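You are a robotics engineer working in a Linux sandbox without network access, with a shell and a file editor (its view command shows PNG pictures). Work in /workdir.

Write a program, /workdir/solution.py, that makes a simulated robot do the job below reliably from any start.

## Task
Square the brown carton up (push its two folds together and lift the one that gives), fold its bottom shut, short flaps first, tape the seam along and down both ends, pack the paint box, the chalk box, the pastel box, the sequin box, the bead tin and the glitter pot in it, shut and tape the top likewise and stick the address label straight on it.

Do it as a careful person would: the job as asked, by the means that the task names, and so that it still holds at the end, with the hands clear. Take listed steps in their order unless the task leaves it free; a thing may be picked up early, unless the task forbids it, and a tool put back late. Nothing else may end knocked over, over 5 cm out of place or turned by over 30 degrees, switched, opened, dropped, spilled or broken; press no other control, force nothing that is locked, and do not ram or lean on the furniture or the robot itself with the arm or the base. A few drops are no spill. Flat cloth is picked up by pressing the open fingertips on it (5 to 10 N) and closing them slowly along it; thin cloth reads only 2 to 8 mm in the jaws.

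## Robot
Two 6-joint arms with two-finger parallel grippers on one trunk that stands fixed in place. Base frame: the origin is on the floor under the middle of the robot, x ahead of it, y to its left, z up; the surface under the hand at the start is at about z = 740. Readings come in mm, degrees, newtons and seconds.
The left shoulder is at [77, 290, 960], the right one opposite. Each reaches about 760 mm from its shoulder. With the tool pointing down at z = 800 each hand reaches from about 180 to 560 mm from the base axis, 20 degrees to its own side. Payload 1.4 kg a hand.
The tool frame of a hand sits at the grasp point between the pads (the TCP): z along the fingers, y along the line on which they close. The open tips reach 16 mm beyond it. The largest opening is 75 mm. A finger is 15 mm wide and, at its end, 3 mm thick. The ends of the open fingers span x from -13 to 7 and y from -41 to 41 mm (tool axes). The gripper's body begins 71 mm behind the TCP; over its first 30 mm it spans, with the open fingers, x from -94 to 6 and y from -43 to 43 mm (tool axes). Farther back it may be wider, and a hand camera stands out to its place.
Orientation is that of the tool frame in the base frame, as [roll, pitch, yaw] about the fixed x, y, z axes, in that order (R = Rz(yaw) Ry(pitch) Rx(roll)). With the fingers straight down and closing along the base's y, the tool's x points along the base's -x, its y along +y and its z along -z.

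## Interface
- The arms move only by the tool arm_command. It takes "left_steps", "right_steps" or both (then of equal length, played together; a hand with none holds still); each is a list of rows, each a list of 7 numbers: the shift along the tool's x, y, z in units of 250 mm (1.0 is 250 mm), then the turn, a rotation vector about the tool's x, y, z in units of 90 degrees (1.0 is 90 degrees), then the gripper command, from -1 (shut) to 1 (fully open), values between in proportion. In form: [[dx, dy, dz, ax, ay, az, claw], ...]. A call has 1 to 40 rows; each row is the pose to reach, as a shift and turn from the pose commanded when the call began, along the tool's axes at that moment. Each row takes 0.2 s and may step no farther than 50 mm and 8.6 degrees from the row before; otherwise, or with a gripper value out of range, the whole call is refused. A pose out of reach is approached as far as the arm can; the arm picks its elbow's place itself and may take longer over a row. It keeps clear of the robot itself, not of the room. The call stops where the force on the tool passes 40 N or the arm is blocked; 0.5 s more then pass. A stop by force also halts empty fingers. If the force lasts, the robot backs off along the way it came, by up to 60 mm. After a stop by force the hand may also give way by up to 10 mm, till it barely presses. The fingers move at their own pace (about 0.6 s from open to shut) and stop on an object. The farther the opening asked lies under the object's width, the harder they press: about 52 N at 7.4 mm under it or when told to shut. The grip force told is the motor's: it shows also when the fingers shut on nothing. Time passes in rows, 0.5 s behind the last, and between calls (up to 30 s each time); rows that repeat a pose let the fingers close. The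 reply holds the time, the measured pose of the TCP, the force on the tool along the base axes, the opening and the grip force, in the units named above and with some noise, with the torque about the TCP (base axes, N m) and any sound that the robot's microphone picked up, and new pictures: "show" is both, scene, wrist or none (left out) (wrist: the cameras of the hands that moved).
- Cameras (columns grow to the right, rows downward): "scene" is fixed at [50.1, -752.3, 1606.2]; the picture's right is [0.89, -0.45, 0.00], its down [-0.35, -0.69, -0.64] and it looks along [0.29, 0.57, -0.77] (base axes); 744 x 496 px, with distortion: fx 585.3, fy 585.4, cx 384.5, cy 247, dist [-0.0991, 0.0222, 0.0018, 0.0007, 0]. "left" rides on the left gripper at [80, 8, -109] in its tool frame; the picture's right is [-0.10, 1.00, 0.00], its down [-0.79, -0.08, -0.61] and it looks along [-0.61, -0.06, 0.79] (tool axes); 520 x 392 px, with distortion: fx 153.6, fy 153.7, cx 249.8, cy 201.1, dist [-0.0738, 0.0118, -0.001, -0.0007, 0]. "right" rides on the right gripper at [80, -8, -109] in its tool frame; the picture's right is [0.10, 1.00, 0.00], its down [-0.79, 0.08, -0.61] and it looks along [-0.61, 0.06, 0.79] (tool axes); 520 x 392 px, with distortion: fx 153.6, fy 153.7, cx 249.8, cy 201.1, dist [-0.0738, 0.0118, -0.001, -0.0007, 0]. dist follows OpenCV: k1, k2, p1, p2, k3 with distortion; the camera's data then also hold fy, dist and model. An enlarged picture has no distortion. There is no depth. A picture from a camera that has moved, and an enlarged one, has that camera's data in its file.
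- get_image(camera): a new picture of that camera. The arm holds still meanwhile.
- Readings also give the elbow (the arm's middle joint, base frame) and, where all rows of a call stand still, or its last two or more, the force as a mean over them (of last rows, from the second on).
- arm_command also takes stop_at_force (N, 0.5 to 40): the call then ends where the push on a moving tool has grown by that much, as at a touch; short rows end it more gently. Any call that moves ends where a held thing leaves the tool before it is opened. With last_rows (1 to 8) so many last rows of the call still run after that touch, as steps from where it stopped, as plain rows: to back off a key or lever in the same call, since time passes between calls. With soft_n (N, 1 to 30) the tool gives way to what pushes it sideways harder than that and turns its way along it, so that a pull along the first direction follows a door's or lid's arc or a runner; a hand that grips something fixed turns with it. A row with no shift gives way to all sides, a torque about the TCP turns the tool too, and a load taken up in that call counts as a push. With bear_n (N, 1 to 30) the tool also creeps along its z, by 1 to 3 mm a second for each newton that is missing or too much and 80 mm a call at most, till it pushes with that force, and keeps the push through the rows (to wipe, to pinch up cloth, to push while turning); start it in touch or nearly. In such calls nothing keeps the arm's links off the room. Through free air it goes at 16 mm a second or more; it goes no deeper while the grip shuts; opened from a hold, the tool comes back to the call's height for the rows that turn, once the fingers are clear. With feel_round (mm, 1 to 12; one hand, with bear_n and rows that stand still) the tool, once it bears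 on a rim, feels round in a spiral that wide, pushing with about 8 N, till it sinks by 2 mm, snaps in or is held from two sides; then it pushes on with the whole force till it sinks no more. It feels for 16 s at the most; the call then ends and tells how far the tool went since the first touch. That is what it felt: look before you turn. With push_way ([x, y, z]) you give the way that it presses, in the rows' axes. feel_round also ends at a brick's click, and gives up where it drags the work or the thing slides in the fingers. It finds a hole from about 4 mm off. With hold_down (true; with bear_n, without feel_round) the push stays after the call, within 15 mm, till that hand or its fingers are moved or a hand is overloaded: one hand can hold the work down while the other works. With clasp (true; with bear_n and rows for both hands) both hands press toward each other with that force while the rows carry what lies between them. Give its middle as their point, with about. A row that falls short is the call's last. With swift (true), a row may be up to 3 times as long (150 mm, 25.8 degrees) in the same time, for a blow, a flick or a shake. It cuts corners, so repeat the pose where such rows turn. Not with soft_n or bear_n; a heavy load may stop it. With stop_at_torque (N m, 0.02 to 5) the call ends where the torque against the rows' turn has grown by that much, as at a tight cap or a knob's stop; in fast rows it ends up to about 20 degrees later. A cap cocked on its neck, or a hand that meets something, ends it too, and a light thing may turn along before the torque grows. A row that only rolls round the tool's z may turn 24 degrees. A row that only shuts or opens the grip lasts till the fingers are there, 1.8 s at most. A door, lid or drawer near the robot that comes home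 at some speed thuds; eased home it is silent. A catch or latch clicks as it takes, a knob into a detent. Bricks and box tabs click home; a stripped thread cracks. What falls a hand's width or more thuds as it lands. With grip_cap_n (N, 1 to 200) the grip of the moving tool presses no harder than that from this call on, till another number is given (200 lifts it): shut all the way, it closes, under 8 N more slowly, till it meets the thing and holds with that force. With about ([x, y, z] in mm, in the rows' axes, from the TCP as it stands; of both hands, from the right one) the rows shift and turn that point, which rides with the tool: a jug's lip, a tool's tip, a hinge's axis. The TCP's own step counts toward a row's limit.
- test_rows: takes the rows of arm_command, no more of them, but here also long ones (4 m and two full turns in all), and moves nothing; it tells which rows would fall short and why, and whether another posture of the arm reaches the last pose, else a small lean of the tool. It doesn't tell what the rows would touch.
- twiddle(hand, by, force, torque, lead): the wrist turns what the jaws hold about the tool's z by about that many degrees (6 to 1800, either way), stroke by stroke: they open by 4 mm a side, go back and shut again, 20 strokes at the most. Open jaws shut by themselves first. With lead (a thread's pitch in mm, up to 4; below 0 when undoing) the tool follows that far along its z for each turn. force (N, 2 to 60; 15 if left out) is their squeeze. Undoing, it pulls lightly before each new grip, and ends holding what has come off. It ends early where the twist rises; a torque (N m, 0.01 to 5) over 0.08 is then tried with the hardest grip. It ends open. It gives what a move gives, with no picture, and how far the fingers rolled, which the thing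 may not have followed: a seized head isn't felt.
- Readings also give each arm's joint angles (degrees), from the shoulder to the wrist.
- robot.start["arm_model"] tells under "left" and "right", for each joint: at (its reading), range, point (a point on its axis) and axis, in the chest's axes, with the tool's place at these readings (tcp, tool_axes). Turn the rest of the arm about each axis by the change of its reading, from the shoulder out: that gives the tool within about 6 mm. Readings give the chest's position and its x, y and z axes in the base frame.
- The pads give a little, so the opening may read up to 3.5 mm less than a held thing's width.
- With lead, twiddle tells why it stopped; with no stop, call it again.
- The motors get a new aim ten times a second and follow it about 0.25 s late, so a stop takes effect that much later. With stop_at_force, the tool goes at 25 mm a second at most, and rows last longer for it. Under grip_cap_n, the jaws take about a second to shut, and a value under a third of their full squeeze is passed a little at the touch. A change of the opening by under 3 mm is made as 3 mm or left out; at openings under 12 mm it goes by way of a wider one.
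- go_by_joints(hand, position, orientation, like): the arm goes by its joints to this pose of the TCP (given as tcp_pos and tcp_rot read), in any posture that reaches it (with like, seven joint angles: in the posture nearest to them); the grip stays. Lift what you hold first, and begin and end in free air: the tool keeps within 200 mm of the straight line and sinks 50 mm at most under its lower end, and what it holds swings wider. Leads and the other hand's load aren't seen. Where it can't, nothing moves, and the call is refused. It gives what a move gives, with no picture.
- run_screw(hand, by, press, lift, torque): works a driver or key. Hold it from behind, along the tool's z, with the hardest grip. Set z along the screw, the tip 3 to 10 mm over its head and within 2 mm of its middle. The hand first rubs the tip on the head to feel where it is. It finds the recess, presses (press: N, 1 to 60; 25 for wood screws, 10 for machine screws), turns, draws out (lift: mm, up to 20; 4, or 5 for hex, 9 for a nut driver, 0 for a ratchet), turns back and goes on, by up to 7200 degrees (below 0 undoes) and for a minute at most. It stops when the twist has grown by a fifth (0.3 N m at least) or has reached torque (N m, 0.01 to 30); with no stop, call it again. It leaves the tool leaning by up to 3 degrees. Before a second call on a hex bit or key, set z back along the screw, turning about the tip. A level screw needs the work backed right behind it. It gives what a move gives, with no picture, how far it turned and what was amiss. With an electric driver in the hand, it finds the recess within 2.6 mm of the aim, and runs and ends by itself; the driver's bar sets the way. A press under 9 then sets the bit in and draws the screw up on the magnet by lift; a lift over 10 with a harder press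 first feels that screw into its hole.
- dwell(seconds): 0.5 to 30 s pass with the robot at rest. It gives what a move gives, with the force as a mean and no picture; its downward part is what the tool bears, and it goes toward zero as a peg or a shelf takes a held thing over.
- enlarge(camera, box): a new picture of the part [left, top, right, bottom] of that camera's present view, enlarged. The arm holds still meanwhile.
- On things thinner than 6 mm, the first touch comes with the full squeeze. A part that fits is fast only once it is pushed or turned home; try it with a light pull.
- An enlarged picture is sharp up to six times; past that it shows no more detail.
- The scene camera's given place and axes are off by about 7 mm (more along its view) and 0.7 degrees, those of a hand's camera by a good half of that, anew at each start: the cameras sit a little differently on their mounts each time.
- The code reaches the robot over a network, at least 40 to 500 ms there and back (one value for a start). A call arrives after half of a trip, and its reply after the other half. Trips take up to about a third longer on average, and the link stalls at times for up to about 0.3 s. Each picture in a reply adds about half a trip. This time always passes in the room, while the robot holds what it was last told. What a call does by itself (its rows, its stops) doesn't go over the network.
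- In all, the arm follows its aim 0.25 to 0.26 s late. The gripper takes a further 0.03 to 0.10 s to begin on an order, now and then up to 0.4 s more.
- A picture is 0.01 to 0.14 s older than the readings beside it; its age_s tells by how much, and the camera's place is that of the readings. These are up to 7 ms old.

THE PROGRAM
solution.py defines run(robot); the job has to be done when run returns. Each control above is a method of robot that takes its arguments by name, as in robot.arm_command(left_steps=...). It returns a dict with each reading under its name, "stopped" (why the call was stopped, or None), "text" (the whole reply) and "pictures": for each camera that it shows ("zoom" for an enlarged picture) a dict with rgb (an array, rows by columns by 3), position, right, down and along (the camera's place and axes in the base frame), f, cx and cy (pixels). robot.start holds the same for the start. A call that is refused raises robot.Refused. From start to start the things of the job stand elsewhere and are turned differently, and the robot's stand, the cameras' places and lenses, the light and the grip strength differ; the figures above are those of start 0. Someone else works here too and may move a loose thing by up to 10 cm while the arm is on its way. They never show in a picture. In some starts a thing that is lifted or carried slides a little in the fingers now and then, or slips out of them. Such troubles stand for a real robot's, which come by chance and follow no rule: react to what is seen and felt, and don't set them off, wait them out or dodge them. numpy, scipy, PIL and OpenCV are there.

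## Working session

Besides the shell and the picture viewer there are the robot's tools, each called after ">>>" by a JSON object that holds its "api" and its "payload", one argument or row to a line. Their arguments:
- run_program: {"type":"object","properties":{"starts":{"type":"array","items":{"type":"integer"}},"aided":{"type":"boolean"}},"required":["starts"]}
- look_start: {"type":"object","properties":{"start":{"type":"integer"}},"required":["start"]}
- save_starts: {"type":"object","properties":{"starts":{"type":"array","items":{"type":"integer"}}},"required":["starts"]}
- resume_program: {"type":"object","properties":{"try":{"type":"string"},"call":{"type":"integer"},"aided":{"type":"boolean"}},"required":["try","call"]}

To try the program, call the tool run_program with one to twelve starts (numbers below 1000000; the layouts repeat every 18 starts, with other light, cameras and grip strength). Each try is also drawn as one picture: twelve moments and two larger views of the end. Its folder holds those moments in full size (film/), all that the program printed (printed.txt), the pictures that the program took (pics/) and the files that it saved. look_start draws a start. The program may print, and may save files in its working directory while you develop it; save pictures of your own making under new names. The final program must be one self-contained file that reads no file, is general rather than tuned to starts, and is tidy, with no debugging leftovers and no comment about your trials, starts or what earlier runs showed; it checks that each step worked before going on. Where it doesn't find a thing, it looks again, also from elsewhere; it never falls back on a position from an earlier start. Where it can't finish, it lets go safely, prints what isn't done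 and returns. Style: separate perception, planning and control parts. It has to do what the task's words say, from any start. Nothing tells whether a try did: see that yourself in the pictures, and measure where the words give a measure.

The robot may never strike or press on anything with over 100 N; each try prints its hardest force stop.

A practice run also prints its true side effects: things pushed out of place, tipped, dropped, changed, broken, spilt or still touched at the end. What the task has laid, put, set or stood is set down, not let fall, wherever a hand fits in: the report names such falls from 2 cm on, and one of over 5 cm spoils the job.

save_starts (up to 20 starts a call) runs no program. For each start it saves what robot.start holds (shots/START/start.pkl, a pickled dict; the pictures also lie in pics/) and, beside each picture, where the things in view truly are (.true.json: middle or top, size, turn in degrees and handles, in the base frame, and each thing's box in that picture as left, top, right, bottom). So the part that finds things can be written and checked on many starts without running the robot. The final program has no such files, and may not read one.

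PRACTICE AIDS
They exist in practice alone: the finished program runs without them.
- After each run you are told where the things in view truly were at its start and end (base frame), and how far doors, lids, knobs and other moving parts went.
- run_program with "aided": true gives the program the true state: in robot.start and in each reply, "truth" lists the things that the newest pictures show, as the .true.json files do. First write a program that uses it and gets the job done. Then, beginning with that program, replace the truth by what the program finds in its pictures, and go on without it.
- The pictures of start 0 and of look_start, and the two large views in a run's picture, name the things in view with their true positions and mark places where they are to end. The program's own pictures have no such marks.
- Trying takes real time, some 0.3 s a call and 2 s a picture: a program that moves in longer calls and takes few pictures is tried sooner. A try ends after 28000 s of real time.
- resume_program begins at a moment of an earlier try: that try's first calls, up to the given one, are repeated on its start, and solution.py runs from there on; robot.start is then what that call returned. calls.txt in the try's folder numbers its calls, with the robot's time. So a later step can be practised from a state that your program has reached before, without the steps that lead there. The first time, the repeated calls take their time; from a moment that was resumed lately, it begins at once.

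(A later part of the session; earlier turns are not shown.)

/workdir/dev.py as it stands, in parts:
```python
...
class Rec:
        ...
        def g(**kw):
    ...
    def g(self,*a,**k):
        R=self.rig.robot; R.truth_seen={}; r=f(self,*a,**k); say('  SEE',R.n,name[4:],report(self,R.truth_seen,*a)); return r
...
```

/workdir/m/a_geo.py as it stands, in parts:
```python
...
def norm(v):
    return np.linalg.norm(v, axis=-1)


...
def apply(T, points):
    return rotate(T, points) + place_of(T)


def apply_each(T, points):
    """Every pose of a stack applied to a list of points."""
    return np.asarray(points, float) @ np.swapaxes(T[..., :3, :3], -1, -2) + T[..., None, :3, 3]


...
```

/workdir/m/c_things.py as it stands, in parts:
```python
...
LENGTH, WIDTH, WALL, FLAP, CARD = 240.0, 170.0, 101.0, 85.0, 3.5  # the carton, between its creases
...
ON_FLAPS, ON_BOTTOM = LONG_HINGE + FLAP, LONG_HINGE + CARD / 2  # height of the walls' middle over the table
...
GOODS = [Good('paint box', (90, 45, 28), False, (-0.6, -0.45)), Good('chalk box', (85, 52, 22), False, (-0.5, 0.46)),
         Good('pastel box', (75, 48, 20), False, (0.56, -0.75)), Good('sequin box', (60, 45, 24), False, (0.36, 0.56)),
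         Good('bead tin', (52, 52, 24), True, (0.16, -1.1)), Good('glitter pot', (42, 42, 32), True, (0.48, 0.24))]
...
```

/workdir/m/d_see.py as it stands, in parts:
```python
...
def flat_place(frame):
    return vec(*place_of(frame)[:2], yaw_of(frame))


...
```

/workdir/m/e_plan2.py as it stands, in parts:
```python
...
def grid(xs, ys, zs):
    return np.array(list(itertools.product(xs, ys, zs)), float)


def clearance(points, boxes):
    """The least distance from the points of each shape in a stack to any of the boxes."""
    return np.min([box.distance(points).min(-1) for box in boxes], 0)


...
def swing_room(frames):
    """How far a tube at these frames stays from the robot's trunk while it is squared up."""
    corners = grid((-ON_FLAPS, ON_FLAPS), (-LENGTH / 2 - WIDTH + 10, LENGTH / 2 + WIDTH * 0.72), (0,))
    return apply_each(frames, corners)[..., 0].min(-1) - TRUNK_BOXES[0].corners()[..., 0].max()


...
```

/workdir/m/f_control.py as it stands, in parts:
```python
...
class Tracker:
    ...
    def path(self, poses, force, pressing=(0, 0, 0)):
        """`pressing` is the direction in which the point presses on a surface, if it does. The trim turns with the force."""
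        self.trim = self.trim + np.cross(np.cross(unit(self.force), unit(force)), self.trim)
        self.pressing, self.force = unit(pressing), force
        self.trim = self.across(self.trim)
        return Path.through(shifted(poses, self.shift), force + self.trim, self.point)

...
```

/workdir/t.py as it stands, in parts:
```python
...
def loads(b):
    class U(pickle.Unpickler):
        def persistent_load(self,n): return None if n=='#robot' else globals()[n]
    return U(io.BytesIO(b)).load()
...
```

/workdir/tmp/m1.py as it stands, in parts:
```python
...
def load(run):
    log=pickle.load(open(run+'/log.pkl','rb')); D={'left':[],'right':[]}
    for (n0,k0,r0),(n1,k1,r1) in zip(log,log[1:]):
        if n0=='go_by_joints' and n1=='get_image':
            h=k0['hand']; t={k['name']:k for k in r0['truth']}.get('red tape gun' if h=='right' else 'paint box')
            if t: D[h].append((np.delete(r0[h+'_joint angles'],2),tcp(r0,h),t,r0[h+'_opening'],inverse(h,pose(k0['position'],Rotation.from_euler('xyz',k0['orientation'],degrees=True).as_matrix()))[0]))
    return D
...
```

```bash
cd /workdir && sed -n 78,150p m/e_plan2.py; cat dev.py; cat mk; cat exp/stop1.py; cat t.py
```

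```text
    Past square, open fingers lie astride the wall's upper crease and press the tube onto the table, so that it cannot slide.
    """
    shears = np.r_[shears[0], shears[0], shears]
    pitch = np.maximum(shears / 2, 25)
    below = np.clip(opening / 2 / sin(shears / 2), 18, 48)
    points = apply(Tube(tube.frame, shears).short_wall(-1), vec(0, below - WIDTH, -3))
    points += rotate(tube.frame, vec(0, sin(pitch), cos(pitch)) * opening / 2)
    points[:2] += rotate(tube.frame, ((0, -60, 50), (0, -35, 0)))
    down_the_wall = np.interp(shears, (96, STOP_UNTIL, 137), (0, 12, 6))[:, None] * vec(0, cos(shears), -sin(shears))
    forces = rotate(tube.frame, (opening > 0) * (down_the_wall + np.interp(shears, (60, 100), (0, 4))[:, None] * vec(0, sin(shears), cos(shears))))

    def build(p):
        return tip_at(points, tube.frame[:3, :3] @ leaning(vec(8, 90 - pitch, 0) + blend(p.reshape(-1, 2, 3), (40, 140), shears)))

    gauge = planner.gauge('right', opening, touching=True, without=['carton'], other=None)
    return planner.solve(gauge, build, np.zeros(6), (14, 6, 12, 12, 2, 6), 'push the right wall')[1], forces


# ------------------------------------------------------------------------------------- carrying between both hands
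def plan_clasp(planner, hand, frames, rolls, half, spin, carton_at):
    """One hand's poses for carrying the carton between the fingertips, with a way in before and a way out behind.

    `frames` are level, midway between the tips and with y through them; the tips turn about that line by `rolls`.
    They keep their grip only while the fingers are nearly level.
    """
    s, ends = SIDE[hand], np.r_[0, 0, np.arange(len(frames)), -1, -1]
    frames, rolls = frames[ends], np.asarray(rolls, float)[ends]
    away = np.zeros((len(ends), 3))
    away[[0, 1, -2, -1]] = ((0, 50 * s, 60), (0, 25 * s, 0), (0, 25 * s, 0), (0, 50 * s, 60))
    places = np.clip(np.arange(len(ends)) - 2, 0, len(ends) - 5) / (len(ends) - 5)

    def build(p):
        ahead = sin(blend(p[:, 1:, None], np.linspace(0, 1, 4), places)[..., 0])
        fingers = unit(vec(ahead, -s * np.sqrt(1 - ahead ** 2), -0.235))
        swing = np.cross(-s * EY, fingers)
        swing = from_rotvec((unit(swing) * np.degrees(np.arcsin(norm(swing)))[..., None]).reshape(-1, 3)).reshape(*ahead.shape, 3, 3)
        return frames @ tip_at(s * half * EY + away, swing @ aim(-s * EY, rotate(rot(EY, p[:, :1] + rolls), -EX)))

    gauge = planner.gauge(hand, 0, touching=True, without=['carton'], boxes=carton_at(frames, rolls), other=None)
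    return planner.solve(gauge, build, (spin, 12, 12, 12, 12), (25, 13, 13, 13, 13), 'clasp the carton')[1]


# --------------------------------------------------------------------------------------------------- the flaps
def crease_torque(angles):
    """N mm that it takes to fold a flap on."""
    return np.interp(angles, (0, 15, 90, 150), (0, 240, 360, 370))


def plan_fold(planner, hand, carton, k, angles):
    """A hand coming up to flap k and folding it through these angles, and the forces for that."""
    angles = np.r_[angles[0], angles[0], angles]
    radii, side = np.interp(angles, (0, 90, 140), (68, 61, 58)), carton.side(k)
    flaps = carton.flap(k, angles)
    points = apply(flaps, vec(0, 4, radii))
    points[:2] += rotate(side, ((0, 35, 60), (0, 16, 4)))
    inward = heading(-side[:3, 1])
    nominal = vec(0.5 * inward - 35 * SIDE[hand], np.interp(angles, (0, 90, 150), (22, 48, 72)), 0)
    middle = -(WIDTH if k % 2 else LENGTH) / 2
    others_half = Box.spanning(side, (-130, middle - 80, 0), (130, middle + 9, 220))
    others = [carton.flap_box(j) for j in range(4) if j % 2 != k % 2] + [others_half]

    def build(p):
        return tip_at(points, tool_axes(nominal + blend(p.reshape(-1, 3, 3), (0, 75, 150), angles)))

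    gauge = planner.gauge(hand, 0, touching=True, without=['carton'], boxes=carton.wall_boxes() + others + [carton.flap_box(k, angles)], other=None)
    poses = planner.solve(gauge, build, np.zeros(9), (16, 9, 25) * 3, 'fold a flap')[1]
    return poses, -flaps[:, :3, 1] * (crease_torque(angles) / radii)[:, None]


def plan_pinch(planner, hand, moving, k, along, other=None):
    """How a hand pinches the upright long flap k of a moving carton, near this place along the seam.

    Gives the merit of that, and the poses: above the flap, on it along the way, and above it.


# ---------------------------------------------------------------- development only
import pickle, io, traceback, base64, zlib, time, os
np.set_printoptions(precision=1, suppress=True, linewidth=170)
_logf = open('dev.txt', 'w')
def say(*a): print(*a, file=_logf, flush=True)
RESUMES = []; RESUME = None; UNTIL = None; VERBOSE = False; KEEP = True
class _P(pickle.Pickler):
    def persistent_id(self, o):
        if isinstance(o, Rec): return '#robot'
        if isinstance(o, type) and globals().get(o.__name__) is o and o.__module__ == Trouble.__module__: return o.__name__
def dumps(o):
    b = io.BytesIO(); _P(b).dump(o); return b.getvalue()
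def loads(b, robot=None):
    u = pickle.Unpickler(io.BytesIO(b))
    class U(pickle.Unpickler):
        def persistent_load(self, n): return robot if n == '#robot' else globals()[n]
    return U(io.BytesIO(b)).load()
class Rec:
    def __init__(self, robot):
        self.robot, self.start, self.Refused = robot, robot.start, robot.Refused
        self.n = RESUME[0] if RESUME else 0; self.truth = {}; self.truth_seen = {}; self.fresh = {}; self.log = []; self.states = {}; self.t = 0; self.views = 0; self.tag = ''
        self.note(robot.start)
    def note(self, r):
        self.t = r.get('t', self.t)
        if r.get('pictures'):
            self.fresh = {k['name']: k for k in r.get('truth') or []}; self.truth.update(self.fresh); self.truth_seen.update(self.fresh)
    def __getattr__(self, name):
        f = getattr(self.robot, name)
        def g(**kw):
            try: r = f(**kw)
            except self.Refused as e: say('  REFUSED', name, e); raise
            self.n += 1; self.note(r)
            if name not in ('enlarge', 'get_image'):
                extra = [l for l in r['text'].split('\n') if not l.startswith(('stops so far', 't:', 'left_', 'right_', 'chest', 'left joints', 'right joints', 'truth'))]
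                if extra and not extra[0].startswith('heard: rip'): say('  !', self.n, name, ' | '.join(extra)[:260])
            self.log.append((self.n, name, kw, {k: v for k, v in r.items() if k not in ('pictures', 'truth')}))
            return r
        return g
_look, _move = Rig.look, Rig.move
def look(self, hand, points):
    v = _look(self, hand, points); R = self.robot; R.views += 1
    if KEEP: open('v%03d.pkl' % R.n, 'wb').write(dumps(dict(view=v, truth=R.fresh, tag=R.tag, calibration=self.calibration.values, t=R.t)))
    return v
def move(self, paths, **kw):
    s = _move(self, paths, **kw)
    if VERBOSE:
        for h in paths:
            a = self.arms[h]
            say('  mv', self.robot.n, h[0], a.tip.round(), 'err', (a.tip - apply(a.goal, FINGERTIP)).round(), '%.0fd' % gap(a.tool, a.goal)[1], 'F', a.force.round(), 'w', a.wrench[:3].round(), 'o', a.opening)
    return s
Rig.look, Rig.move = look, move
def tcarton(t):
    ab=lambda n:''.join(w[0] for w in n.split()[2:4]); o=''
    a,b=t.get('brown carton left wall'),t.get('brown carton right wall'); k=t.get('brown carton')
    if k: o+="T%s "%k.get("tilt")
    if a and b: a,b=vec(*a['centre']),vec(*b['centre']); o+='mid %s yaw %.1f '%((a+b)/2,heading(a-b)-90)
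    return o+' '.join('%s:%.0f'%(ab(n),k['now']) for n,k in sorted(t.items()) if 'carton' in n and 'now' in k and 'back wall' not in n and 'right wall' not in n)
def peek(job,cams=('scene',)):
    t={}
    for c in cams: t.update({k['name']:k for k in job.rig.robot.get_image(camera=c).get('truth') or []})
    say('   PEEK',job.rig.robot.n,tcarton(t)); return t
def snap(job,at,size=400,cam='scene'):
    R=job.rig.robot; p=R.start['pictures'].get('scene') or R.get_image(camera='scene')['pictures']['scene']; l=apply(inv(camera_pose(p)),at); u=l[:2]/l[2]*p['f']+(p['cx'],p['cy']); h=size/2*p['f']/l[2]*vec(1.5,1); u=np.clip(u,h,(744,496)-h)
    cv2.imwrite('snap%04d.png'%R.n,R.enlarge(camera='scene',box=[int(v) for v in(*(u-h),*(u+h))])['pictures']['zoom']['rgb'][:,:,::-1])
def _wrap(name,report):
    f=getattr(Bench,name)
    def g(self,*a,**k):
        R=self.rig.robot; R.truth_seen={}; r=f(self,*a,**k); say('  SEE',R.n,name[4:],report(self,R.truth_seen,*a)); return r
    setattr(Bench,name,g)
def _d(frame,k,turn=0): return str(np.r_[place_of(frame)[:2]-k['centre'][:2],wrap(yaw_of(frame)-k['yaw']-turn,180)]) if k else '-'
_wrap('see_tube',lambda j,t:'%s %.0f | %s'%(flat_place(j.tube.frame),j.tube.shear,tcarton(t)))
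_wrap('see_carton',lambda j,t,*a:'%s %s sk %.0f | %s'%(flat_place(j.carton.frame),j.carton.flaps.round(),j.carton.skew,tcarton(t)))
_wrap('see_gun',lambda j,t:'%s err %s'%(flat_place(j.gun),_d(j.gun@pose((-141.5,50.5,0)),t.get('red tape gun'))))
_wrap('see_label',lambda j,t:'%s err %s'%(flat_place(j.label),_d(j.label,t.get('address label'),90)))
_wrap('see_good',lambda j,t,g:'%s %s err %s'%(g.name,flat_place(j.goods[g]),_d(j.goods[g],t.get(g.name))))
_locate=locate; SCORES=[]
def locate(*a,**k):
    f=_locate(*a,**k)
    if VERBOSE or (f.agreement<0.6 and len(f.value)!=3): say('     fit',f.value.round(),'%.2f %.2f'%f[1:])
    return f
class FRESH: pass
FRESH = FRESH(); FRESH.packed = []; FRESH.label_laid = False
def checkpoint(job, name, index):
    R = job.rig.robot; R.states[name] = (R.n, dumps((job, index, R.truth))); pickle.dump(R.states, open('states.pkl', 'wb'))
def run(robot):
    global RESUME, UNTIL
    if RESUMES:
        RESUME = min(RESUMES, key=lambda r: sum(norm(place_of(a.read) - robot.start.get(h + '_tcp_pos', place_of(a.read))) for h, a in loads(zlib.decompress(base64.b64decode(r[1])))[0].arms.items()))
        UNTIL = RESUME[2] or UNTIL
    robot = Rec(robot); first = k = 0; t0 = time.time()
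    if RESUME: job, first, robot.truth = loads(zlib.decompress(base64.b64decode(RESUME[1])), robot)
    else: job = Job(robot)
    for _a in job.arms.values(): vars(_a).setdefault('way_back', None)
    for _k, _v in vars(Job.__new__(Job) if 0 else FRESH).items(): vars(job).setdefault(_k, _v)
    try:
        steps = job.steps()
        for k in range(first, len(steps)):
            checkpoint(job, str(k), k); robot.tag = str(k)
            if UNTIL is not None and k >= UNTIL: break
            say('== %d %s  call %d t %.0f real %.0f' % (k, steps[k][0], robot.n, robot.t, time.time() - t0))
            if not job.attempt(*steps[k]): checkpoint(job, 'e', k); return
        else: checkpoint(job, str(len(steps)), len(steps))
        if 'experiment' in globals(): experiment(job); checkpoint(job, 'x', k)
    except Exception: say(traceback.format_exc()); print('EXC', traceback.format_exc()[-300:]); checkpoint(job, 'e', k)
    finally:
        say('== end call %d t %.0f real %.0f views %d' % (robot.n, robot.t, time.time() - t0, robot.views)); pickle.dump(robot.log, open('log.pkl', 'wb'))
def folds(job):
    t={}
    for c in ('right','left'): t.update({k['name']:k for k in job.rig.robot.get_image(camera=c).get('truth') or []})
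    o=[]
    for h,n in (('right','brown carton right wall'),('left','brown carton left wall')):
        k=t.get(n)
        if k: p=vec(*k['pivot']); p=2*vec(*k['centre'])-p if h=='right' else p; o.append('%s %s s=%.1f'%(h[0],apply(inv(job.arms[h].tool),p).round(),k['now']))
    say('    FOLDS',*o)
WATCH = None; SNAP = 0
_hmove = Hands.move
def hmove(self, paths, **k):
    try: _hmove(self, paths, **k)
    finally:
        R = self.rig.robot
        if WATCH and WATCH[0] <= R.n <= WATCH[1]:
            t = {}
            for c in ('right', 'left', 'scene'):
                t.update({k['name']: k for k in R.get_image(camera=c).get('truth') or []})
                if 'brown carton left wall' in t and 'brown carton right wall' in t: break
            say('     W', R.n, tcarton(t))
            if SNAP: snap(self, np.mean([a.tip for a in self.arms.values() if a.hand in paths], 0), SNAP)
Hands.move = hmove
#!/bin/bash
# ./mk [extra.py ...]   env: R="run.start:state ..."  U=until
cd /workdir; cat m/*.py dev.py "$@" > solution.py
[ -n "$U" ] && echo "UNTIL = $U" >> solution.py
echo "VERBOSE = True" >> solution.py; [ -n "$W" ] && echo "WATCH = ($W); SNAP = ${SN:-0}" >> solution.py
[ -n "$R" ] && python3 - $R <<'P'
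import sys,pickle,zlib,base64,glob
out=[]
for a in sys.argv[1:]:
    t,k,*u=a.split(':'); t,s=(t+'.*').split('.')[:2]; d=glob.glob(f'/workdir/runs/{int(t):03d}_start{s}')[0]
    n,b=pickle.load(open(d+'/states.pkl','rb'))[k]
    out.append((n,base64.b64encode(zlib.compress(b)).decode(),int(u[0]) if u else None)); print('resume',d.split('/')[-1],n)
open('/workdir/solution.py','a').write('\nRESUMES=%r\n'%out)
P
python3 -m py_compile solution.py; date +%T
def _once(self, name, step):
    try: step(); return True
    except Trouble as t: say('TROUBLE', t); return False
Job.attempt = _once
# dev helpers on top of the real modules
import glob, json, pickle, sys, os, time
for _f in sorted(glob.glob('/workdir/m/[a-z]_*.py')): exec(compile(open(_f).read(),_f,'exec'))
np.set_printoptions(precision=1,suppress=True,linewidth=170)
def save(n,rgb): cv2.imwrite(n,rgb[:,:,::-1] if rgb.ndim==3 else rgb)
def sheet_(ims,cols=4,scale=1.0,out='/workdir/tmp/a.png'):
    ims=[cv2.resize(i if i.ndim==3 else np.dstack([i]*3),None,fx=scale,fy=scale,interpolation=cv2.INTER_AREA) for i in ims]
    H=max(i.shape[0] for i in ims); W=max(i.shape[1] for i in ims); rows=-(-len(ims)//cols); o=np.zeros((rows*H,cols*W,3),np.uint8)
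    for k,i in enumerate(ims): o[k//cols*H:k//cols*H+i.shape[0],k%cols*W:k%cols*W+i.shape[1]]=i
    save(out,o)
def text(im,s,y=14):
    im=np.ascontiguousarray(im); cv2.putText(im,str(s),(3,y),0,0.5,(0,0,0),3); cv2.putText(im,str(s),(3,y),0,0.5,(255,255,0),1); return im
def rundir(n=None): return sorted(glob.glob('/workdir/runs/*'))[-1] if n is None else glob.glob('/workdir/runs/%03d_start%s'%(n if isinstance(n,tuple) else (n,'*')))[0]
import io
def loads(b):
    class U(pickle.Unpickler):
        def persistent_load(self,n): return None if n=='#robot' else globals()[n]
    return U(io.BytesIO(b)).load()
def views(n): return [dict(loads(open(f,'rb').read()),file=f) for f in sorted(glob.glob(rundir(n)+'/v*.pkl'))]
def state(n,k): return loads(pickle.load(open(rundir(n)+'/states.pkl','rb'))[str(k)][1])
def draw(v,solids,im=None,col=(0,255,255)):
    im=np.ascontiguousarray(v.rgb.copy() if im is None else im)
    for c in solids: cv2.polylines(im,[cv2.convexHull(v.fixed_point(np.reshape(c,(-1,3)),1))],True,col,1,cv2.LINE_AA,4)
    return im
def grey(e): return np.dstack([np.clip(e*127+128,0,255).astype(np.uint8)]*3)
```

```bash
cd /workdir && cat m/c_things.py; grep -n "def taped_shares" -A32 m/d_see.py
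```

```text
# ========================================================================================= the things of the job
TABLE = 740.0
LENGTH, WIDTH, WALL, FLAP, CARD = 240.0, 170.0, 101.0, 85.0, 3.5  # the carton, between its creases
SHEET_WIDTH, SHEET_HEIGHT, SHEET_LEAN, SHEET_FOOT = 420.0, 297.0, 30.0, TABLE + 1


def sheet_plane(x, y, yaw, lean=SHEET_LEAN, z=SHEET_FOOT):
    """The instruction sheet's frame: from the middle of its foot, x to the right, y up the sheet, z out of it."""
    return pose(vec(x, y, z), rot(EZ, yaw) @ rot(EY, lean) @ aim(-EX, -EY))


def sheet_corners(plane):
    return apply_each(plane, vec((-0.5, 0.5, 0.5, -0.5), (0, 0, 1, 1), 0) * (SHEET_WIDTH, SHEET_HEIGHT, 0))


def sheet_boxes(plane):
    """The sheet with its prop, and the room's wall behind it."""
    wall = place_of(plane)[0] + 190
    return [Box.spanning(plane, (-SHEET_WIDTH / 2, 0, -120), (SHEET_WIDTH / 2, SHEET_HEIGHT, 2)),
            Box.spanning(pose(), (wall, -1500, 0), (wall + 500, 1500, 2000))]


# ---------------------------------------------------------------------------------------------------- the carton
LONG_HINGE, SHORT_HINGE = 51.5, 47.5  # from the walls' middle to the creases of the long and the short flaps
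ON_FLAPS, ON_BOTTOM = LONG_HINGE + FLAP, LONG_HINGE + CARD / 2  # height of the walls' middle over the table


class Tube(namedtuple('Tube', 'frame shear')):
    """The carton lying on a long wall, flat (shear 0) to square (90). The frame is under that wall's middle, x along the tube."""

    def short_wall(self, side):
        """From its lower fold the wall runs along -y."""
        return self.frame @ pose(vec(0, side * LENGTH / 2, CARD / 2 + CARD * cos(self.shear) * (side > 0)), rot(EX, -self.shear))

    def boxes(self):
        long, short = vec(LONG_HINGE + FLAP, LENGTH / 2, CARD / 2), vec(SHORT_HINGE + FLAP, WIDTH / 2, CARD / 2)
        left, right = (self.short_wall(side) @ pose(-WIDTH / 2 * EY) for side in (1, -1))
        roof = pose(apply(left, -WIDTH / 2 * EY), self.frame[..., :3, :3]) @ pose(-LENGTH / 2 * EY)
        return [Box(raised(self.frame, CARD / 2), long), Box(roof, long), Box(left, short), Box(right, short)]


class Carton(namedtuple('Carton', 'frame middle flaps skew', defaults=[0.0])):
    """The carton standing. The frame is on the table, y along the seam; `middle` is the height of the walls' middle.

    Sides are numbered 0 to 3: +y (short), -x (long), -y (short), +x (long). `flaps` are the upper flaps' angles, 0 upright.
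    `skew` is how far the short walls are turned from square.
    """

    @property
    def top(self):
        return self.middle + LONG_HINGE + CARD / 2

    def side(self, k):
        """The frame at the middle of a side's upper crease: y outward, z up."""
        if k % 2:
            return self.frame @ level_pose((k - 2) * WIDTH / 2 * cos(self.skew), (k - 2) * WIDTH / 2 * sin(self.skew), self.middle + LONG_HINGE, 90 * k)
        return self.frame @ level_pose(0, (1 - k) * LENGTH / 2, self.middle + SHORT_HINGE, 90 * k + self.skew)

    def flap(self, k, angle=None):
        """The frame at a flap's crease: y out of its outer face, z toward its edge."""
        return turned(self.side(k), EX, self.flaps[..., k] if angle is None else angle)

    def flap_box(self, k, angle=None):
        half = (LENGTH if k % 2 else WIDTH - 8) / 2 - 1
        return Box.spanning(self.flap(k, angle), (-half, -CARD / 2, 0), (half, CARD / 2, FLAP))

    def wall_boxes(self):
        halves = [(LENGTH if k % 2 else WIDTH) / 2 + CARD / 2 for k in range(4)]
        walls = [Box.spanning(self.side(k), (-h, -CARD / 2, -self.middle - (LONG_HINGE if k % 2 else SHORT_HINGE)), (h, CARD / 2, 0))
                 for k, h in enumerate(halves)]
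        return walls + [Box.spanning(self.frame, (-WIDTH / 2, -LENGTH / 2, 0), (WIDTH / 2, LENGTH / 2, 2 * CARD))] * (self.middle < ON_FLAPS)

    def boxes(self):
        return self.wall_boxes() + [self.flap_box(k) for k in range(4)]

    def facing(self, yaw):
        """The same carton, described by whichever of its two frames is nearer to this yaw."""
        if abs(wrap(yaw_of(self.frame) - yaw)) <= 90:
            return self
        return self._replace(frame=turned(self.frame, EZ, 180), flaps=np.roll(self.flaps, 2))


# ------------------------------------------------------------------------------- the goods, the gun and the label
def drum(frame, radius, low, high):
    """Corners of a cylinder about a frame's z."""
    angles = np.arange(0, 360, 15)[:, None]
    return apply_each(frame, vec(radius * cos(angles), radius * sin(angles), vec(low, high)).reshape(-1, 3))


class Good(namedtuple('Good', 'name size round tint')):
    """One of the things to be packed. Its frame is under its middle, x along its length."""

    def box(self, frame):
        return Box(raised(frame, self.size[2] / 2), vec(*self.size) / 2)

    def solid(self, frame):
        return drum(frame, self.size[1] / 2, 0, self.size[2]) if self.round else self.box(frame).corners()


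GOODS = [Good('paint box', (90, 45, 28), False, (-0.6, -0.45)), Good('chalk box', (85, 52, 22), False, (-0.5, 0.46)),
         Good('pastel box', (75, 48, 20), False, (0.56, -0.75)), Good('sequin box', (60, 45, 24), False, (0.36, 0.56)),
         Good('bead tin', (52, 52, 24), True, (0.16, -1.1)), Good('glitter pot', (42, 42, 32), True, (0.48, 0.24))]

# The gun's frame is at the roller's middle: x from the handle to the roller, y toward the roll, z along the roller.
GUN_LYING, ROLLER, TAPE_WIDTH = 29.0, 12.0, 50.0  # the frame's height when it lies; the roller's radius
ROLL, ROLL_RADIUS, HUB, HUB_RADIUS = pose((-107, 60, 0)), 53.5, pose((-107, 60, 26)), 35.0
HANDLE = ((-294, 22, -15), (-169, 43, 15))
GUN_CENTRE, GUN_WEIGHT = vec(-110, 42, -4), 3.7
GUN_BALLS = np.array([(0, 0, z, 13) for z in (-17, 0, 17)] + [(-30, 20, z, 17) for z in (-15, 12)]
                     + [(-107 + 30 * cos(a), 60 + 30 * sin(a), 0, 32) for a in range(0, 360, 45)]
                     + [(x, 32.5, 0, 18) for x in range(-280, -170, 25)], float)


def gun_grip(p):
    """The tool in the gun's frame, from its place along and across the handle, its lean to the roller and its turn."""
    p = np.asarray(p, float)
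    return pose(vec(p[..., 0], 32.5, p[..., 1]), leaning(vec(p[..., 2], 0, p[..., 3])))


def gun_boxes(frame):
    return [Box.spanning(frame, *span) for span in (HANDLE, ((-160, 22, -29), (-53, 95, 27)), ((-143, 5, -29), (-70, 112, 27)),
                                                    ((-60, -12, -29), (12, 40, 27)))]


# The label's frame is at its middle, x along its length and away from the end that stands out over the feeder.
LABEL_LENGTH, LABEL_WIDTH, FEEDER_HEIGHT = 114.0, 76.0, 75.0


def label_corners(frame):
    return apply_each(frame, vec((-1, 1, 1, -1), (-1, -1, 1, 1), 0) * (LABEL_LENGTH / 2, LABEL_WIDTH / 2, 0))


def label_thirds(frame, droops):
    """The corners of the thirds of a label that is held by one end; each third droops from the one before by one of these angles."""
    third, hinge, corners = LABEL_LENGTH / 3, frame @ pose(-LABEL_LENGTH / 2 * EX), []
    for droop in np.moveaxis(droops, -1, 0):
        hinge = turned(hinge, EY, droop)
        corners.append(apply_each(hinge, vec((0, 1, 1, 0), (-1, -1, 1, 1), 0) * (third, LABEL_WIDTH / 2, 0)))
        hinge = hinge @ pose(third * EX)
    return corners


def feeder_box(label):
    return Box.spanning(label, (-27, -60, -FEEDER_HEIGHT), (91, 60, -1))


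400:def taped_shares(views, carton):
401-    """How much of the seam, and of the walls under its two ends, shows the tape's deeper tint in at least one view."""
402-    def taped(view, plane, first, last):
403-        depth, seen = (view.flattened(layer, plane, (-68, first), (69, last), 4) for layer in (Colours(view).depth(CARDBOARD), view.in_sight()))
404-        middle, beside = np.median(depth[:, 14:21], 1), np.median(np.hstack([depth[:, :8], depth[:, -8:]]), 1)
405-        return (middle > 1.35 * beside) & (seen[:, 14:21].min(1) > 0.9) & (unit(apply(inv(plane), place_of(view.pose)))[2] > 0.25)
406-
407-    strips = [(raised(carton.frame, carton.top), -108, 109)] + [(turned(carton.side(k), EX, -90), 4, 25) for k in (0, 2)]
408-    return [float(np.any([taped(view, *strip) for view in views], 0).mean()) for strip in strips]
409-
410-
411-def find_good(views, good, guess=None, reach=0.0, hiders=()):
412-    """The frame of one of the goods: anywhere on the table's left, or within reach of a guess and at its height."""
413-    height = 0 if guess is None else guess[2, 3] - TABLE
414-
415-    def its_look(view):
416-        colours = Colours(view)
417-        own = colours.like(good.tint, 0.35)
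418-        printed = np.maximum(hulls(own > 0, view, 150), closed(np.maximum(own, colours.white()), view, 5))
419-        return np.maximum(own, np.minimum(printed, 0.6))
420-
421-    def shape(p):
422-        return [good.solid(lying(p, height))]
423-
424-    def shares(evidences):
425-        """The mean evidence on each place, and in a ring around it."""
426-        discs = [[drum(lying(places, height), good.size[0] / 2 + more, 0, good.size[2])] for more in (0, 25)]
427-        marked, seen = (np.diff([sum(e.sums(disc, getattr(e, layer)) for e in evidences) for disc in discs], axis=0, prepend=0)
428-                        for layer in ('image', 'seen'))
429-        return marked / (seen + 300)
430-
431-    def fit(place):
432-        starts = place + sweep_over((-12, 0, 12), (-12, 0, 12), (0,) if good.round else range(0, 180, 15))
```

```bash
cd /workdir && ./S 86 21 | head -40; sed -n '/== 2/,$p' runs/086_start21/dev.txt | head -70 | cut -c1-170
```

```text
#### runs/086_start21
==0 0; ==1 38; ==2 54; 
  TROUBLE 190 Trouble(the left arm has no room to hold the left fold) 5 [square_up:2101, break_open:2122, plan_stop:1256, solve:1116]
  TROUBLE 198 Trouble(the left arm has no room to hold the left fold) 5 [square_up:2101, break_open:2122, plan_stop:1256, solve:1116]
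  TROUBLE 206 Trouble(the left arm has no room to hold the left fold) 5 [square_up:2101, break_open:2122, plan_stop:1256, solve:1116]
  TROUBLE 292 Trouble(the left arm has no room to hold the left fold) 5 [square_up:2101, break_open:2122, plan_stop:1256, solve:1116]
== end call 292 views 47; 
== 2 square the carton up  call 54 t 116 real 267
  mv 55 l [ 297.   83. 1004.] err [-0.  2. -1.] 0d F [-0. -1. -0.] w [0. 0. 0.] o 0.0
  mv 57 r [ 293. -103. 1014.] err [ 3.  0. -1.] 0d F [1. 1. 1.] w [0. 0. 0.] o 0.0
     fit [387.  71.   9.  -3.] 0.96 0.98
  SEE 58 tube [386.8  71.2   8.9] 3 | T0 bb:0 bt:0 fb:0 ft:0 lb:0 lt:0 lw:2
  mv 59 l [364. 220. 811.] err [-0.  2.  1.] 0d F [ 0. -0.  1.] w [0. 0. 0.] o 0.0
  mv 60 r [ 436. -246.  803.] err [-0. -1.  2.] 0d F [-5.  0.  1.] w [0. 0. 0.] o 0.0
  mv 61 l [368. 195. 753.] err [1. 1. 1.] 0d F [-4. -1.  1.] w [0. 0. 0.] o 0.0
  mv 61 r [ 435. -230.  755.] err [ 1. -1.  3.] 0d F [ 0. -0.  1.] w [0. 0. 0.] o 0.0
  mv 62 l [362. 200. 738.] err [-6.  6. -2.] 2d F [-3.  1.  6.] w [ 0.  0. -5.] o 0.0
  mv 62 r [ 431. -232.  736.] err [-4. -3. -4.] 1d F [ 2. -0.  2.] w [ 0.  0. -4.] o 0.0
  mv 63 l [361. 200. 737.] err [-6.  7. -3.] 2d F [-0.  1.  8.] w [ 0.  0. -8.] o 0.0
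  mv 63 r [ 432. -227.  739.] err [-2. -2. -3.] 1d F [-2. -1. -0.] w [0. 0. 0.] o 0.0
  mv 64 l [361. 200. 737.] err [-6.  7. -3.] 2d F [0. 1. 9.] w [ 0.  0. -8.] o 0.0
  mv 64 r [ 432. -227.  740.] err [-1. -2. -3.] 1d F [ 2. -1. -1.] w [0. 0. 0.] o 0.0
  mv 65 l [361. 200. 737.] err [-6.  7. -3.] 2d F [-0.  1.  8.] w [ 0.  0. -8.] o 0.0
  mv 65 r [ 432. -227.  741.] err [-1. -2. -4.] 1d F [-1. -0. -1.] w [0. 0. 0.] o 0.0
  mv 66 l [361. 201. 736.] err [-6.  7. -4.] 3d F [-0.  1. 12.] w [  0.   0. -12.] o 0.0
  mv 66 r [ 428. -208.  745.] err [-4.  7. -0.] 2d F [ 1. -4. -1.] w [-1.  4.  0.] o 0.0
  mv 67 l [361. 201. 736.] err [-7.  7. -4.] 3d F [-1.  3. 17.] w [  0.  -2. -17.] o 0.0
  mv 67 r [ 429. -205.  745.] err [-2.  3.  0.] 1d F [ 4. -9. -0.] w [-1.  9.  1.] o 0.0
  mv 68 l [361. 201. 736.] err [-7.  7. -4.] 3d F [-0.  3. 16.] w [  0.  -2. -17.] o 0.0
  mv 68 r [ 428. -205.  759.] err [-2.  1. -5.] 1d F [ 2. -8. -2.] w [-1.  9. -0.] o 0.0
  mv 69 l [360. 198. 737.] err [-7.  5. -3.] 2d F [-2. 11. 19.] w [  2. -11. -20.] o 0.0
  mv 69 r [ 428. -201.  762.] err [-2.  5. -2.] 1d F [  5. -17.   1.] w [-3. 18. -2.] o 0.0
  mv 70 l [360. 197. 737.] err [-7.  4. -3.] 2d F [-1. 14. 19.] w [  2. -15. -20.] o 0.0
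  mv 70 r [ 428. -200.  762.] err [-2.  6. -2.] 2d F [  5. -20.   2.] w [-3. 22. -2.] o 0.0
  mv 71 l [360. 196. 737.] err [-7.  3. -3.] 2d F [-2. 18. 18.] w [  3. -19. -20.] o 0.0
  mv 71 r [ 428. -198.  761.] err [-3.  8. -1.] 2d F [  7. -25.   1.] w [-4. 26. -3.] o 0.0
  mv 72 l [361. 198. 737.] err [-7.  4. -3.] 2d F [-3. 11. 20.] w [  2. -12. -20.] o 0.0
  mv 72 r [ 428. -198.  774.] err [-2.  4. -6.] 1d F [  3. -17.   1.] w [-3. 19. -3.] o 0.0
  mv 73 l [361. 200. 736.] err [-7.  7. -4.] 3d F [ 0.  5. 18.] w [  1.  -5. -20.] o 0.0
  mv 73 r [ 428. -194.  799.] err [-1. -0. -6.] 1d F [  0. -11.   0.] w [-2. 12. -3.] o 0.0
  mv 74 l [361. 201. 736.] err [-6.  7. -4.] 2d F [ 1.  2. 15.] w [  0.  -2. -17.] o 0.0
  mv 74 r [ 427. -182.  826.] err [ 1. -3. -5.] 1d F [ 0. -9.  1.] w [-1.  9. -3.] o 0.0
  mv 75 l [361. 201. 736.] err [-6.  8. -4.] 2d F [-1.  2. 15.] w [  0.  -1. -16.] o 0.0
  mv 75 r [ 424. -161.  855.] err [ 1. -5. -3.] 1d F [ 1. -8.  3.] w [-1.  7. -4.] o 0.0
  mv 76 l [356. 198. 738.] err [-12.   4.  -2.] 4d F [-4.  3. 23.] w [  0.   0. -15.] o 0.0
  mv 76 r [ 422. -126.  887.] err [ 4. -2.  4.] 1d F [-1. -8.  7.] w [-1.  7. -5.] o 0.0
  mv 77 l [356. 198. 739.] err [-12.   4.  -1.] 3d F [-6.  4. 21.] w [  0.   0. -13.] o 0.0
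  mv 77 r [415. -96. 901.] err [  4. -10.   1.] 2d F [-1. -8.  6.] w [-1.  5. -7.] o 0.0
  mv 78 l [356. 197. 739.] err [-12.   4.  -1.] 3d F [-5.  5. 16.] w [  0.   0. -12.] o 0.0
  mv 78 r [414. -92. 901.] err [  9. -46.  -4.] 9d F [ -2. -14.   8.] w [-1.  4. -8.] o 0.0
   spans 11 337.1499257990509
  mv 80 r [ 425. -165.  868.] err [ 1. -0.  2.] 1d F [4. 1. 1.] w [0. 0. 0.] o 0.0
  mv 81 l [364. 193. 744.] err [-3. -1.  0.] 1d F [-1.  0. -1.] w [0. 0. 0.] o 0.0
  mv 81 r [ 428. -185.  867.] err [ 1. -0.  1.] 0d F [-5.  1.  1.] w [0. 0. 0.] o 0.0
  mv 82 l [359. 233. 788.] err [-2.  0. -2.] 0d F [-1. -1. -3.] w [0. 0. 0.] o 0.0
  mv 82 r [ 426. -185.  911.] err [-1. -1. -5.] 1d F [-6.  0. -3.] w [0. 0. 0.] o 0.0
  mv 83 l [ 300.   98. 1061.] err [ 2. -0. -2.] 0d F [-1.  0. -1.] w [0. 0. 0.] o 0.0
  mv 85 r [ 311.  -87. 1042.] err [-0.  2. -1.] 0d F [1. 1. 1.] w [0. 0. 0.] o 0.0
     fit [377.  74.  11.  20.] 0.94 0.98
  SEE 86 tube [376.8  73.9  11.5] 20 | T0 bb:0 bt:0 fb:0 lb:0 lw:24 rb:-0
  mv 87 l [347. 219. 813.] err [ 0. -1.  3.] 0d F [-0. -0.  1.] w [0. 0. 0.] o 0.0
  mv 88 r [ 439. -230.  850.] err [ 1. -0.  3.] 1d F [0. 0. 1.] w [0. 0. 0.] o 0.0
  mv 89 l [353. 195. 753.] err [ 1. -0.  1.] 0d F [-0.  0.  2.] w [0. 0. 0.] o 0.0
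  mv 89 r [ 437. -214.  755.] err [2. 0. 3.] 0d F [0. 0. 1.] w [0. 0. 0.] o 0.0
  mv 90 l [343. 199. 740.] err [-9.  3.  0.] 2d F [-5.  2. 13.] w [ 0.  0. -5.] o 0.0
  mv 90 r [ 431. -217.  736.] err [-4. -3. -4.] 1d F [-2. -0.  2.] w [ 0.  0. -4.] o 0.0
  mv 91 l [343. 199. 739.] err [-9.  4. -1.] 2d F [-5.  3. 18.] w [ 0.  0. -8.] o 0.0
  mv 91 r [ 434. -212.  780.] err [-0. -2. -5.] 1d F [ 1. -0. -2.] w [0. 0. 0.] o 0.0
  mv 92 l [343. 199. 739.] err [-9.  4. -1.] 2d F [-4.  3. 17.] w [ 0.  0. -8.] o 0.0
  mv 92 r [ 433. -211.  784.] err [-1. -1. -4.] 1d F [ 0. -0. -2.] w [0. 0. 0.] o 0.0
  mv 93 l [343. 199. 739.] err [-9.  4. -1.] 2d F [-4.  3. 17.] w [ 0.  0. -8.] o 0.0
  mv 93 r [ 433. -211.  784.] err [-1. -1. -4.] 1d F [ 0. -0. -1.] w [0. 0. 0.] o 0.0
  mv 94 l [343. 200. 739.] err [-9.  5. -1.] 3d F [-5.  3. 21.] w [  0.   0. -12.] o 0.0
  mv 94 r [ 430. -194.  790.] err [-2.  6.  1.] 2d F [ 2. -4. -0.] w [-1.  4.  0.] o 0.0
  mv 95 l [342. 200. 738.] err [-10.   5.  -2.] 3d F [-6.  5. 25.] w [  0.  -1. -16.] o 0.0
  mv 95 r [ 430. -189.  794.] err [-1.  4.  5.] 2d F [ 1. -9.  3.] w [-2.  8. -1.] o 0.0
  mv 96 l [342. 200. 738.] err [-10.   5.  -2.] 3d F [-5.  4. 25.] w [  0.  -1. -16.] o 0.0
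```

```bash
cd /workdir && cat id | head -70; ls shots | tr '\n' ' '; ls runs | tail -30 | tr '\n' ' '
```

```text
#!/bin/bash
# ./id layoutsA layoutsB [until]
cd /workdir; timeout 560 ./py ideal.py $1 $3 > tmp/i1.txt 2>&1 & timeout 560 ./py ideal.py $2 $3 > tmp/i2.txt 2>&1; wait; cut -c1-220 tmp/i1.txt tmp/i2.txt
0 1 10 11 12 13 14 15 16 17 2 3 4 5 6 7 8 9 076_start5 077_start2 078_start2 079_start2 080_start0 080_start1 080_start2 080_start6 081_start0 082_start10 082_start11 082_start12 082_start13 082_start6 082_start9 083_start9 084_start10 085_start12 086_start18 086_start19 086_start20 086_start21 086_start22 086_start23 086_start25 086_start26 086_start32 086_start33 086_start34 086_start35 
```

```bash
cd /workdir && cat ideal.py; ls shots/15
```

```text
# offline: the whole job in an ideal world, to see whether everything can be planned
exec(open("/workdir/t.py").read())
import traceback
src=open('/workdir/dry2.py').read()
L=pickle.load(open('/workdir/tmp/layouts.pkl','rb'))
_d=lambda *a:None
def say(*a):
    if a[0] in ("   stage",) or a[0]=="   pick" and a[1]<-5: print(STEP,*a)
class Fake:
    n=0; fresh={}
    class Refused(Exception): pass
    def __init__(s,n):
        s.start=pickle.load(open(f'/workdir/shots/{n}/start.pkl','rb')); s.T={}; s.o={'left':75,'right':75}; s.m={}; s.calls=s.pics=s.rows=0; s.width=None
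        for h in s.o: s.T[h]=pose(s.start[h+'_tcp_pos'],Rotation.from_euler('xyz',s.start[h+'_tcp_rot'],degrees=True).as_matrix()); s.m[h]=inv(s.T[h])@camera_pose(s.start['pictures'][h])
    def r(s):
        d=dict(stopped=None,text='t: 0',t=0); s.calls+=1
        for h,T in s.T.items():
            a=s.job.arms[h]; T=s.real.get(h,T) if hasattr(s,'real') else T
            d.update({h+'_tcp_pos':T[:3,3],h+'_tcp_rot':Rotation.from_matrix(T[:3,:3]).as_euler('xyz',degrees=True),h+'_wrist_force':[0,0,0],h+'_opening':s.o[h]})
        return d
    def arm_command(s,**k):
        for h in s.T:
            if h+'_steps' in k:
                w=np.array(k[h+'_steps']); P=pose(w[:,:3]*250,from_rotvec(w[:,3:6]*90)); d,a=gap(np.concatenate([pose()[None],P[:-1]]),P); s.rows+=len(w)
                if d.max()>50 or a.max()>8.6 or len(w)>40: print('ROW TOO LONG',d.max(),a.max(),len(w),STEP)
                s.T[h]=s.T[h]@P[-1]; s.o[h]=max(37.5*(w[-1,6]+1),s.width(h))
        return s.r()
    def go_by_joints(s,hand,position,orientation,**k): return s.r()
    def __getattr__(s,n):
        if n=='real': raise AttributeError
        return lambda **k:s.r()
def world(n):
    global taped_shares,find_label_over_carton,find_tube,find_carton,find_gun,find_label,find_good,find_grip,STEP
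    t=L[n]; t.setdefault('red tape gun',dict(centre=[L[n]['address label']['centre'][0]-240,-400,0],yaw=30)); R=Fake(n); job=R.job=Job(R); F=lambda v:Found(v,1,1); P=lambda k,z,d=0:level_pose(*t[k]['centre'][:2],z,t[k]['yaw']+d)
    tube=Tube(P('brown carton',TABLE,90),2); gun=P('red tape gun',TABLE+GUN_LYING)@pose((141.5,-50.5,0))
    find_tube=lambda v,g=None,h=():F(g or tube); find_carton=lambda v,g,h=():F(g); find_gun=lambda v,g=None,h=():F(gun if g is None else g)
    find_label=lambda v,g=None,h=():F(P('address label',815,90)); find_good=lambda v,good,guess=None,reach=0,hiders=():F(P(good.name,TABLE) if guess is None else guess)
    find_label_over_carton=lambda v,c,g,d:F(g)
    taped_shares=lambda v,c:[1]
    find_grip=lambda v,tool,g:g
    def look(hand,points): R.pics+=1
    job.rig.look=look
    def width(h):
        a=job.arms[h]; p=place_of(a.goal); c=[0]
        if a.load.weight and R.o[h]>0: return R.o[h] if a.asked_opening==0 else 0
        if h=='right' and job.gun is not None and norm(apply(inv(job.gun),p)-(-192,32.5,0))<15: c.append(21)
        c+=[g.size[1 if g.round or abs(f[:3,1]@a.goal[:3,1])>0.7 else 0]-1 for g,f in job.goods.items() if h=='left' and job.obstacles[g.name] and norm(p-place_of(f))<45]
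        if job.carton is not None and any(job.carton.flap_box(k).distance(p[None])[0]<2 for k in(1,3)): c.append(3)
        if job.label is not None and hasattr(job,'pinch'): c.append(0.3)
        return max(c)
    R.width=width
    mv=job.rig.move
    def ideal_move(paths,**o):
        s=mv(paths,**o)
        for h in paths: a=job.arms[h]; a.read=a.sent
        for h,a in job.arms.items(): a.tool=a.goal
        return s
    job.rig.move=ideal_move
    edge=SHEETS[n]; job.sheet=sheet_plane(*edge); job.obstacles['sheet']=sheet_boxes(job.sheet); job.obstacles['unknown']=[block((140,-900,TABLE),(1200,900,850))]
    for a in job.arms.values(): a.adrift=False
    return job,R
SHEETS=pickle.load(open('/workdir/tmp/sheets.pkl','rb'))
_solve=Planner.solve; MARG={}
def solve(self,gauge,build,centre,spread,what,cost=None,least=-3.0):
    b,P=_solve(self,gauge,build,centre,spread,what,cost,-99); q,room=inverse(gauge.hand,P); m=(room.min()-4,gauge(q).min())
    if min(m)<least:
        try: b,P=_solve(self,gauge,build,centre,spread,what,cost,least); q,room=inverse(gauge.hand,P); m=(room.min()-4,gauge(q).min())
        except Trouble: pass
    if min(m)<LIM: print('   ',STEP,gauge.hand[0],what,'room %.0f@%d free %.0f@%d'%(m[0],room.argmin(),m[1],gauge(q).argmin()),b.round(),q[room.argmin()].round() if m[0]<0 else '')
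    return b,P
Planner.solve=solve; LIM=float(os.environ.get('LIM',-1))
if __name__=='__main__':
    for n in map(int,sys.argv[1].split(',')):
        job,R=world(n); t0=time.time(); print('layout',n)
        for STEP,(name,f) in list(enumerate(job.steps()))[1:int(sys.argv[2]) if len(sys.argv)>2 else None]:
            try: f()
            except Exception as e: print('  FAIL',STEP,name,repr(e),[ (x.name,x.lineno) for x in traceback.extract_tb(e.__traceback__)][1:]); break
        print('  station',job.station,'calls',R.calls,'rows',R.rows,'pics',R.pics,'%.0fs'%(time.time()-t0))
pics
start.pkl
```

```bash
cd /workdir && cat > states2.py <<'E'
# newest usable state k for each layout
def newest(k):
    out={}
    for d in sorted(glob.glob('/workdir/runs/*')):
        n=int(d.split('start')[-1]); r=int(d.split('/')[-1][:3])
        if r<72 or not os.path.exists(d+'/states.pkl'): continue
        try:
            s=pickle.load(open(d+'/states.pkl','rb'))
            if str(k) in s: out[n%18]=(r,n,loads(s[str(k)][1])[0])
        except Exception as e: pass
    return dict(sorted(out.items()))
E
./py - <<'E'
from t import *
exec(open('states2.py').read())
for l,(r,n,j) in newest(2).items():
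    t=j.tube; goods=[b for g in GOODS for b in j.obstacles[g.name]]
    fold=apply_each(t.frame,grid(np.linspace(-60,60,5),(LENGTH/2,),(10,)))
    fold2=apply_each(t.frame,grid(np.linspace(-ON_FLAPS,ON_FLAPS,9),(LENGTH/2,),(10,)))
    rf=apply(t.frame,(0,-LENGTH/2-WIDTH,0))
    print(l,r,n,flat_place(t.frame).round(),'swing %.0f'%swing_room(t.frame),'goods %.0f %.0f'%(clearance(fold,goods),clearance(fold2,goods)),'rf',rf[:2].round(),'%.0f'%norm(rf[:2]-(60,-300)),'lf',fold[2,:2].round(),'sheet',j.sheet[:2,3].round())
E
```

```text
0 86 18 [ 255. -108.    2.] swing -53 goods 64 56 rf [ 264. -397.] 226 lf [251.  12.] sheet [ 539. -147.]
1 86 19 [396. -84.  -5.] swing 74 goods 16 15 rf [ 373. -373.] 321 lf [406.  36.] sheet [ 583. -138.]
2 86 20 [381.  -2. -16.] swing 8 goods 23 19 rf [ 300. -281.] 241 lf [414. 113.] sheet [590. -28.]
3 86 21 [385.  72.   9.] swing 50 goods 27 21 rf [ 429. -214.] 378 lf [367. 191.] sheet [622.  48.]
4 86 22 [439. -61. -21.] swing 46 goods 64 40 rf [ 333. -331.] 275 lf [483.  50.] sheet [ 642. -164.]
5 86 23 [361.  75.  13.] swing 9 goods 75 37 rf [ 427. -208.] 378 lf [334. 191.] sheet [567.  18.]
6 82 6 [314. 114.  15.] swing -45 goods 53 53 rf [ 388. -166.] 355 lf [283. 230.] sheet [600.  80.]
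7 86 25 [468. -41.   3.] swing 157 goods 50 45 rf [ 481. -331.] 422 lf [463.  79.] sheet [701. -93.]
8 86 26 [483.  61.  10.] swing 142 goods 46 47 rf [ 534. -225.] 480 lf [462. 179.] sheet [693.  21.]
9 82 9 [398. -26.  -0.] swing 97 goods 83 58 rf [ 397. -316.] 338 lf [398.  94.] sheet [595. -91.]
10 84 10 [397.  23.  -0.] swing 95 goods 54 53 rf [ 395. -267.] 337 lf [398. 143.] sheet [595. -41.]
11 82 11 [349.  24.   2.] swing 40 goods 65 65 rf [ 358. -266.] 300 lf [345. 144.] sheet [546.   6.]
12 85 12 [435.  76. -11.] swing 84 goods 30 30 rf [ 380. -209.] 332 lf [457. 193.] sheet [633.   8.]
13 82 13 [294. -31.   7.] swing -35 goods 69 67 rf [ 329. -319.] 270 lf [280.  89.] sheet [531. -80.]
14 86 32 [349. -80.  -1.] swing 44 goods 42 36 rf [ 344. -370.] 292 lf [351.  40.] sheet [ 547. -143.]
15 86 33 [402.   9.  -3.] swing 86 goods 51 50 rf [ 385. -280.] 326 lf [409. 129.] sheet [609. -12.]
16 86 34 [394.   9. -10.] swing 49 goods 36 36 rf [ 346. -277.] 287 lf [414. 128.] sheet [623.  46.]
17 86 35 [386. 106.  20.] swing 12 goods 75 34 rf [ 484. -167.] 444 lf [346. 219.] sheet [628.  92.]
```

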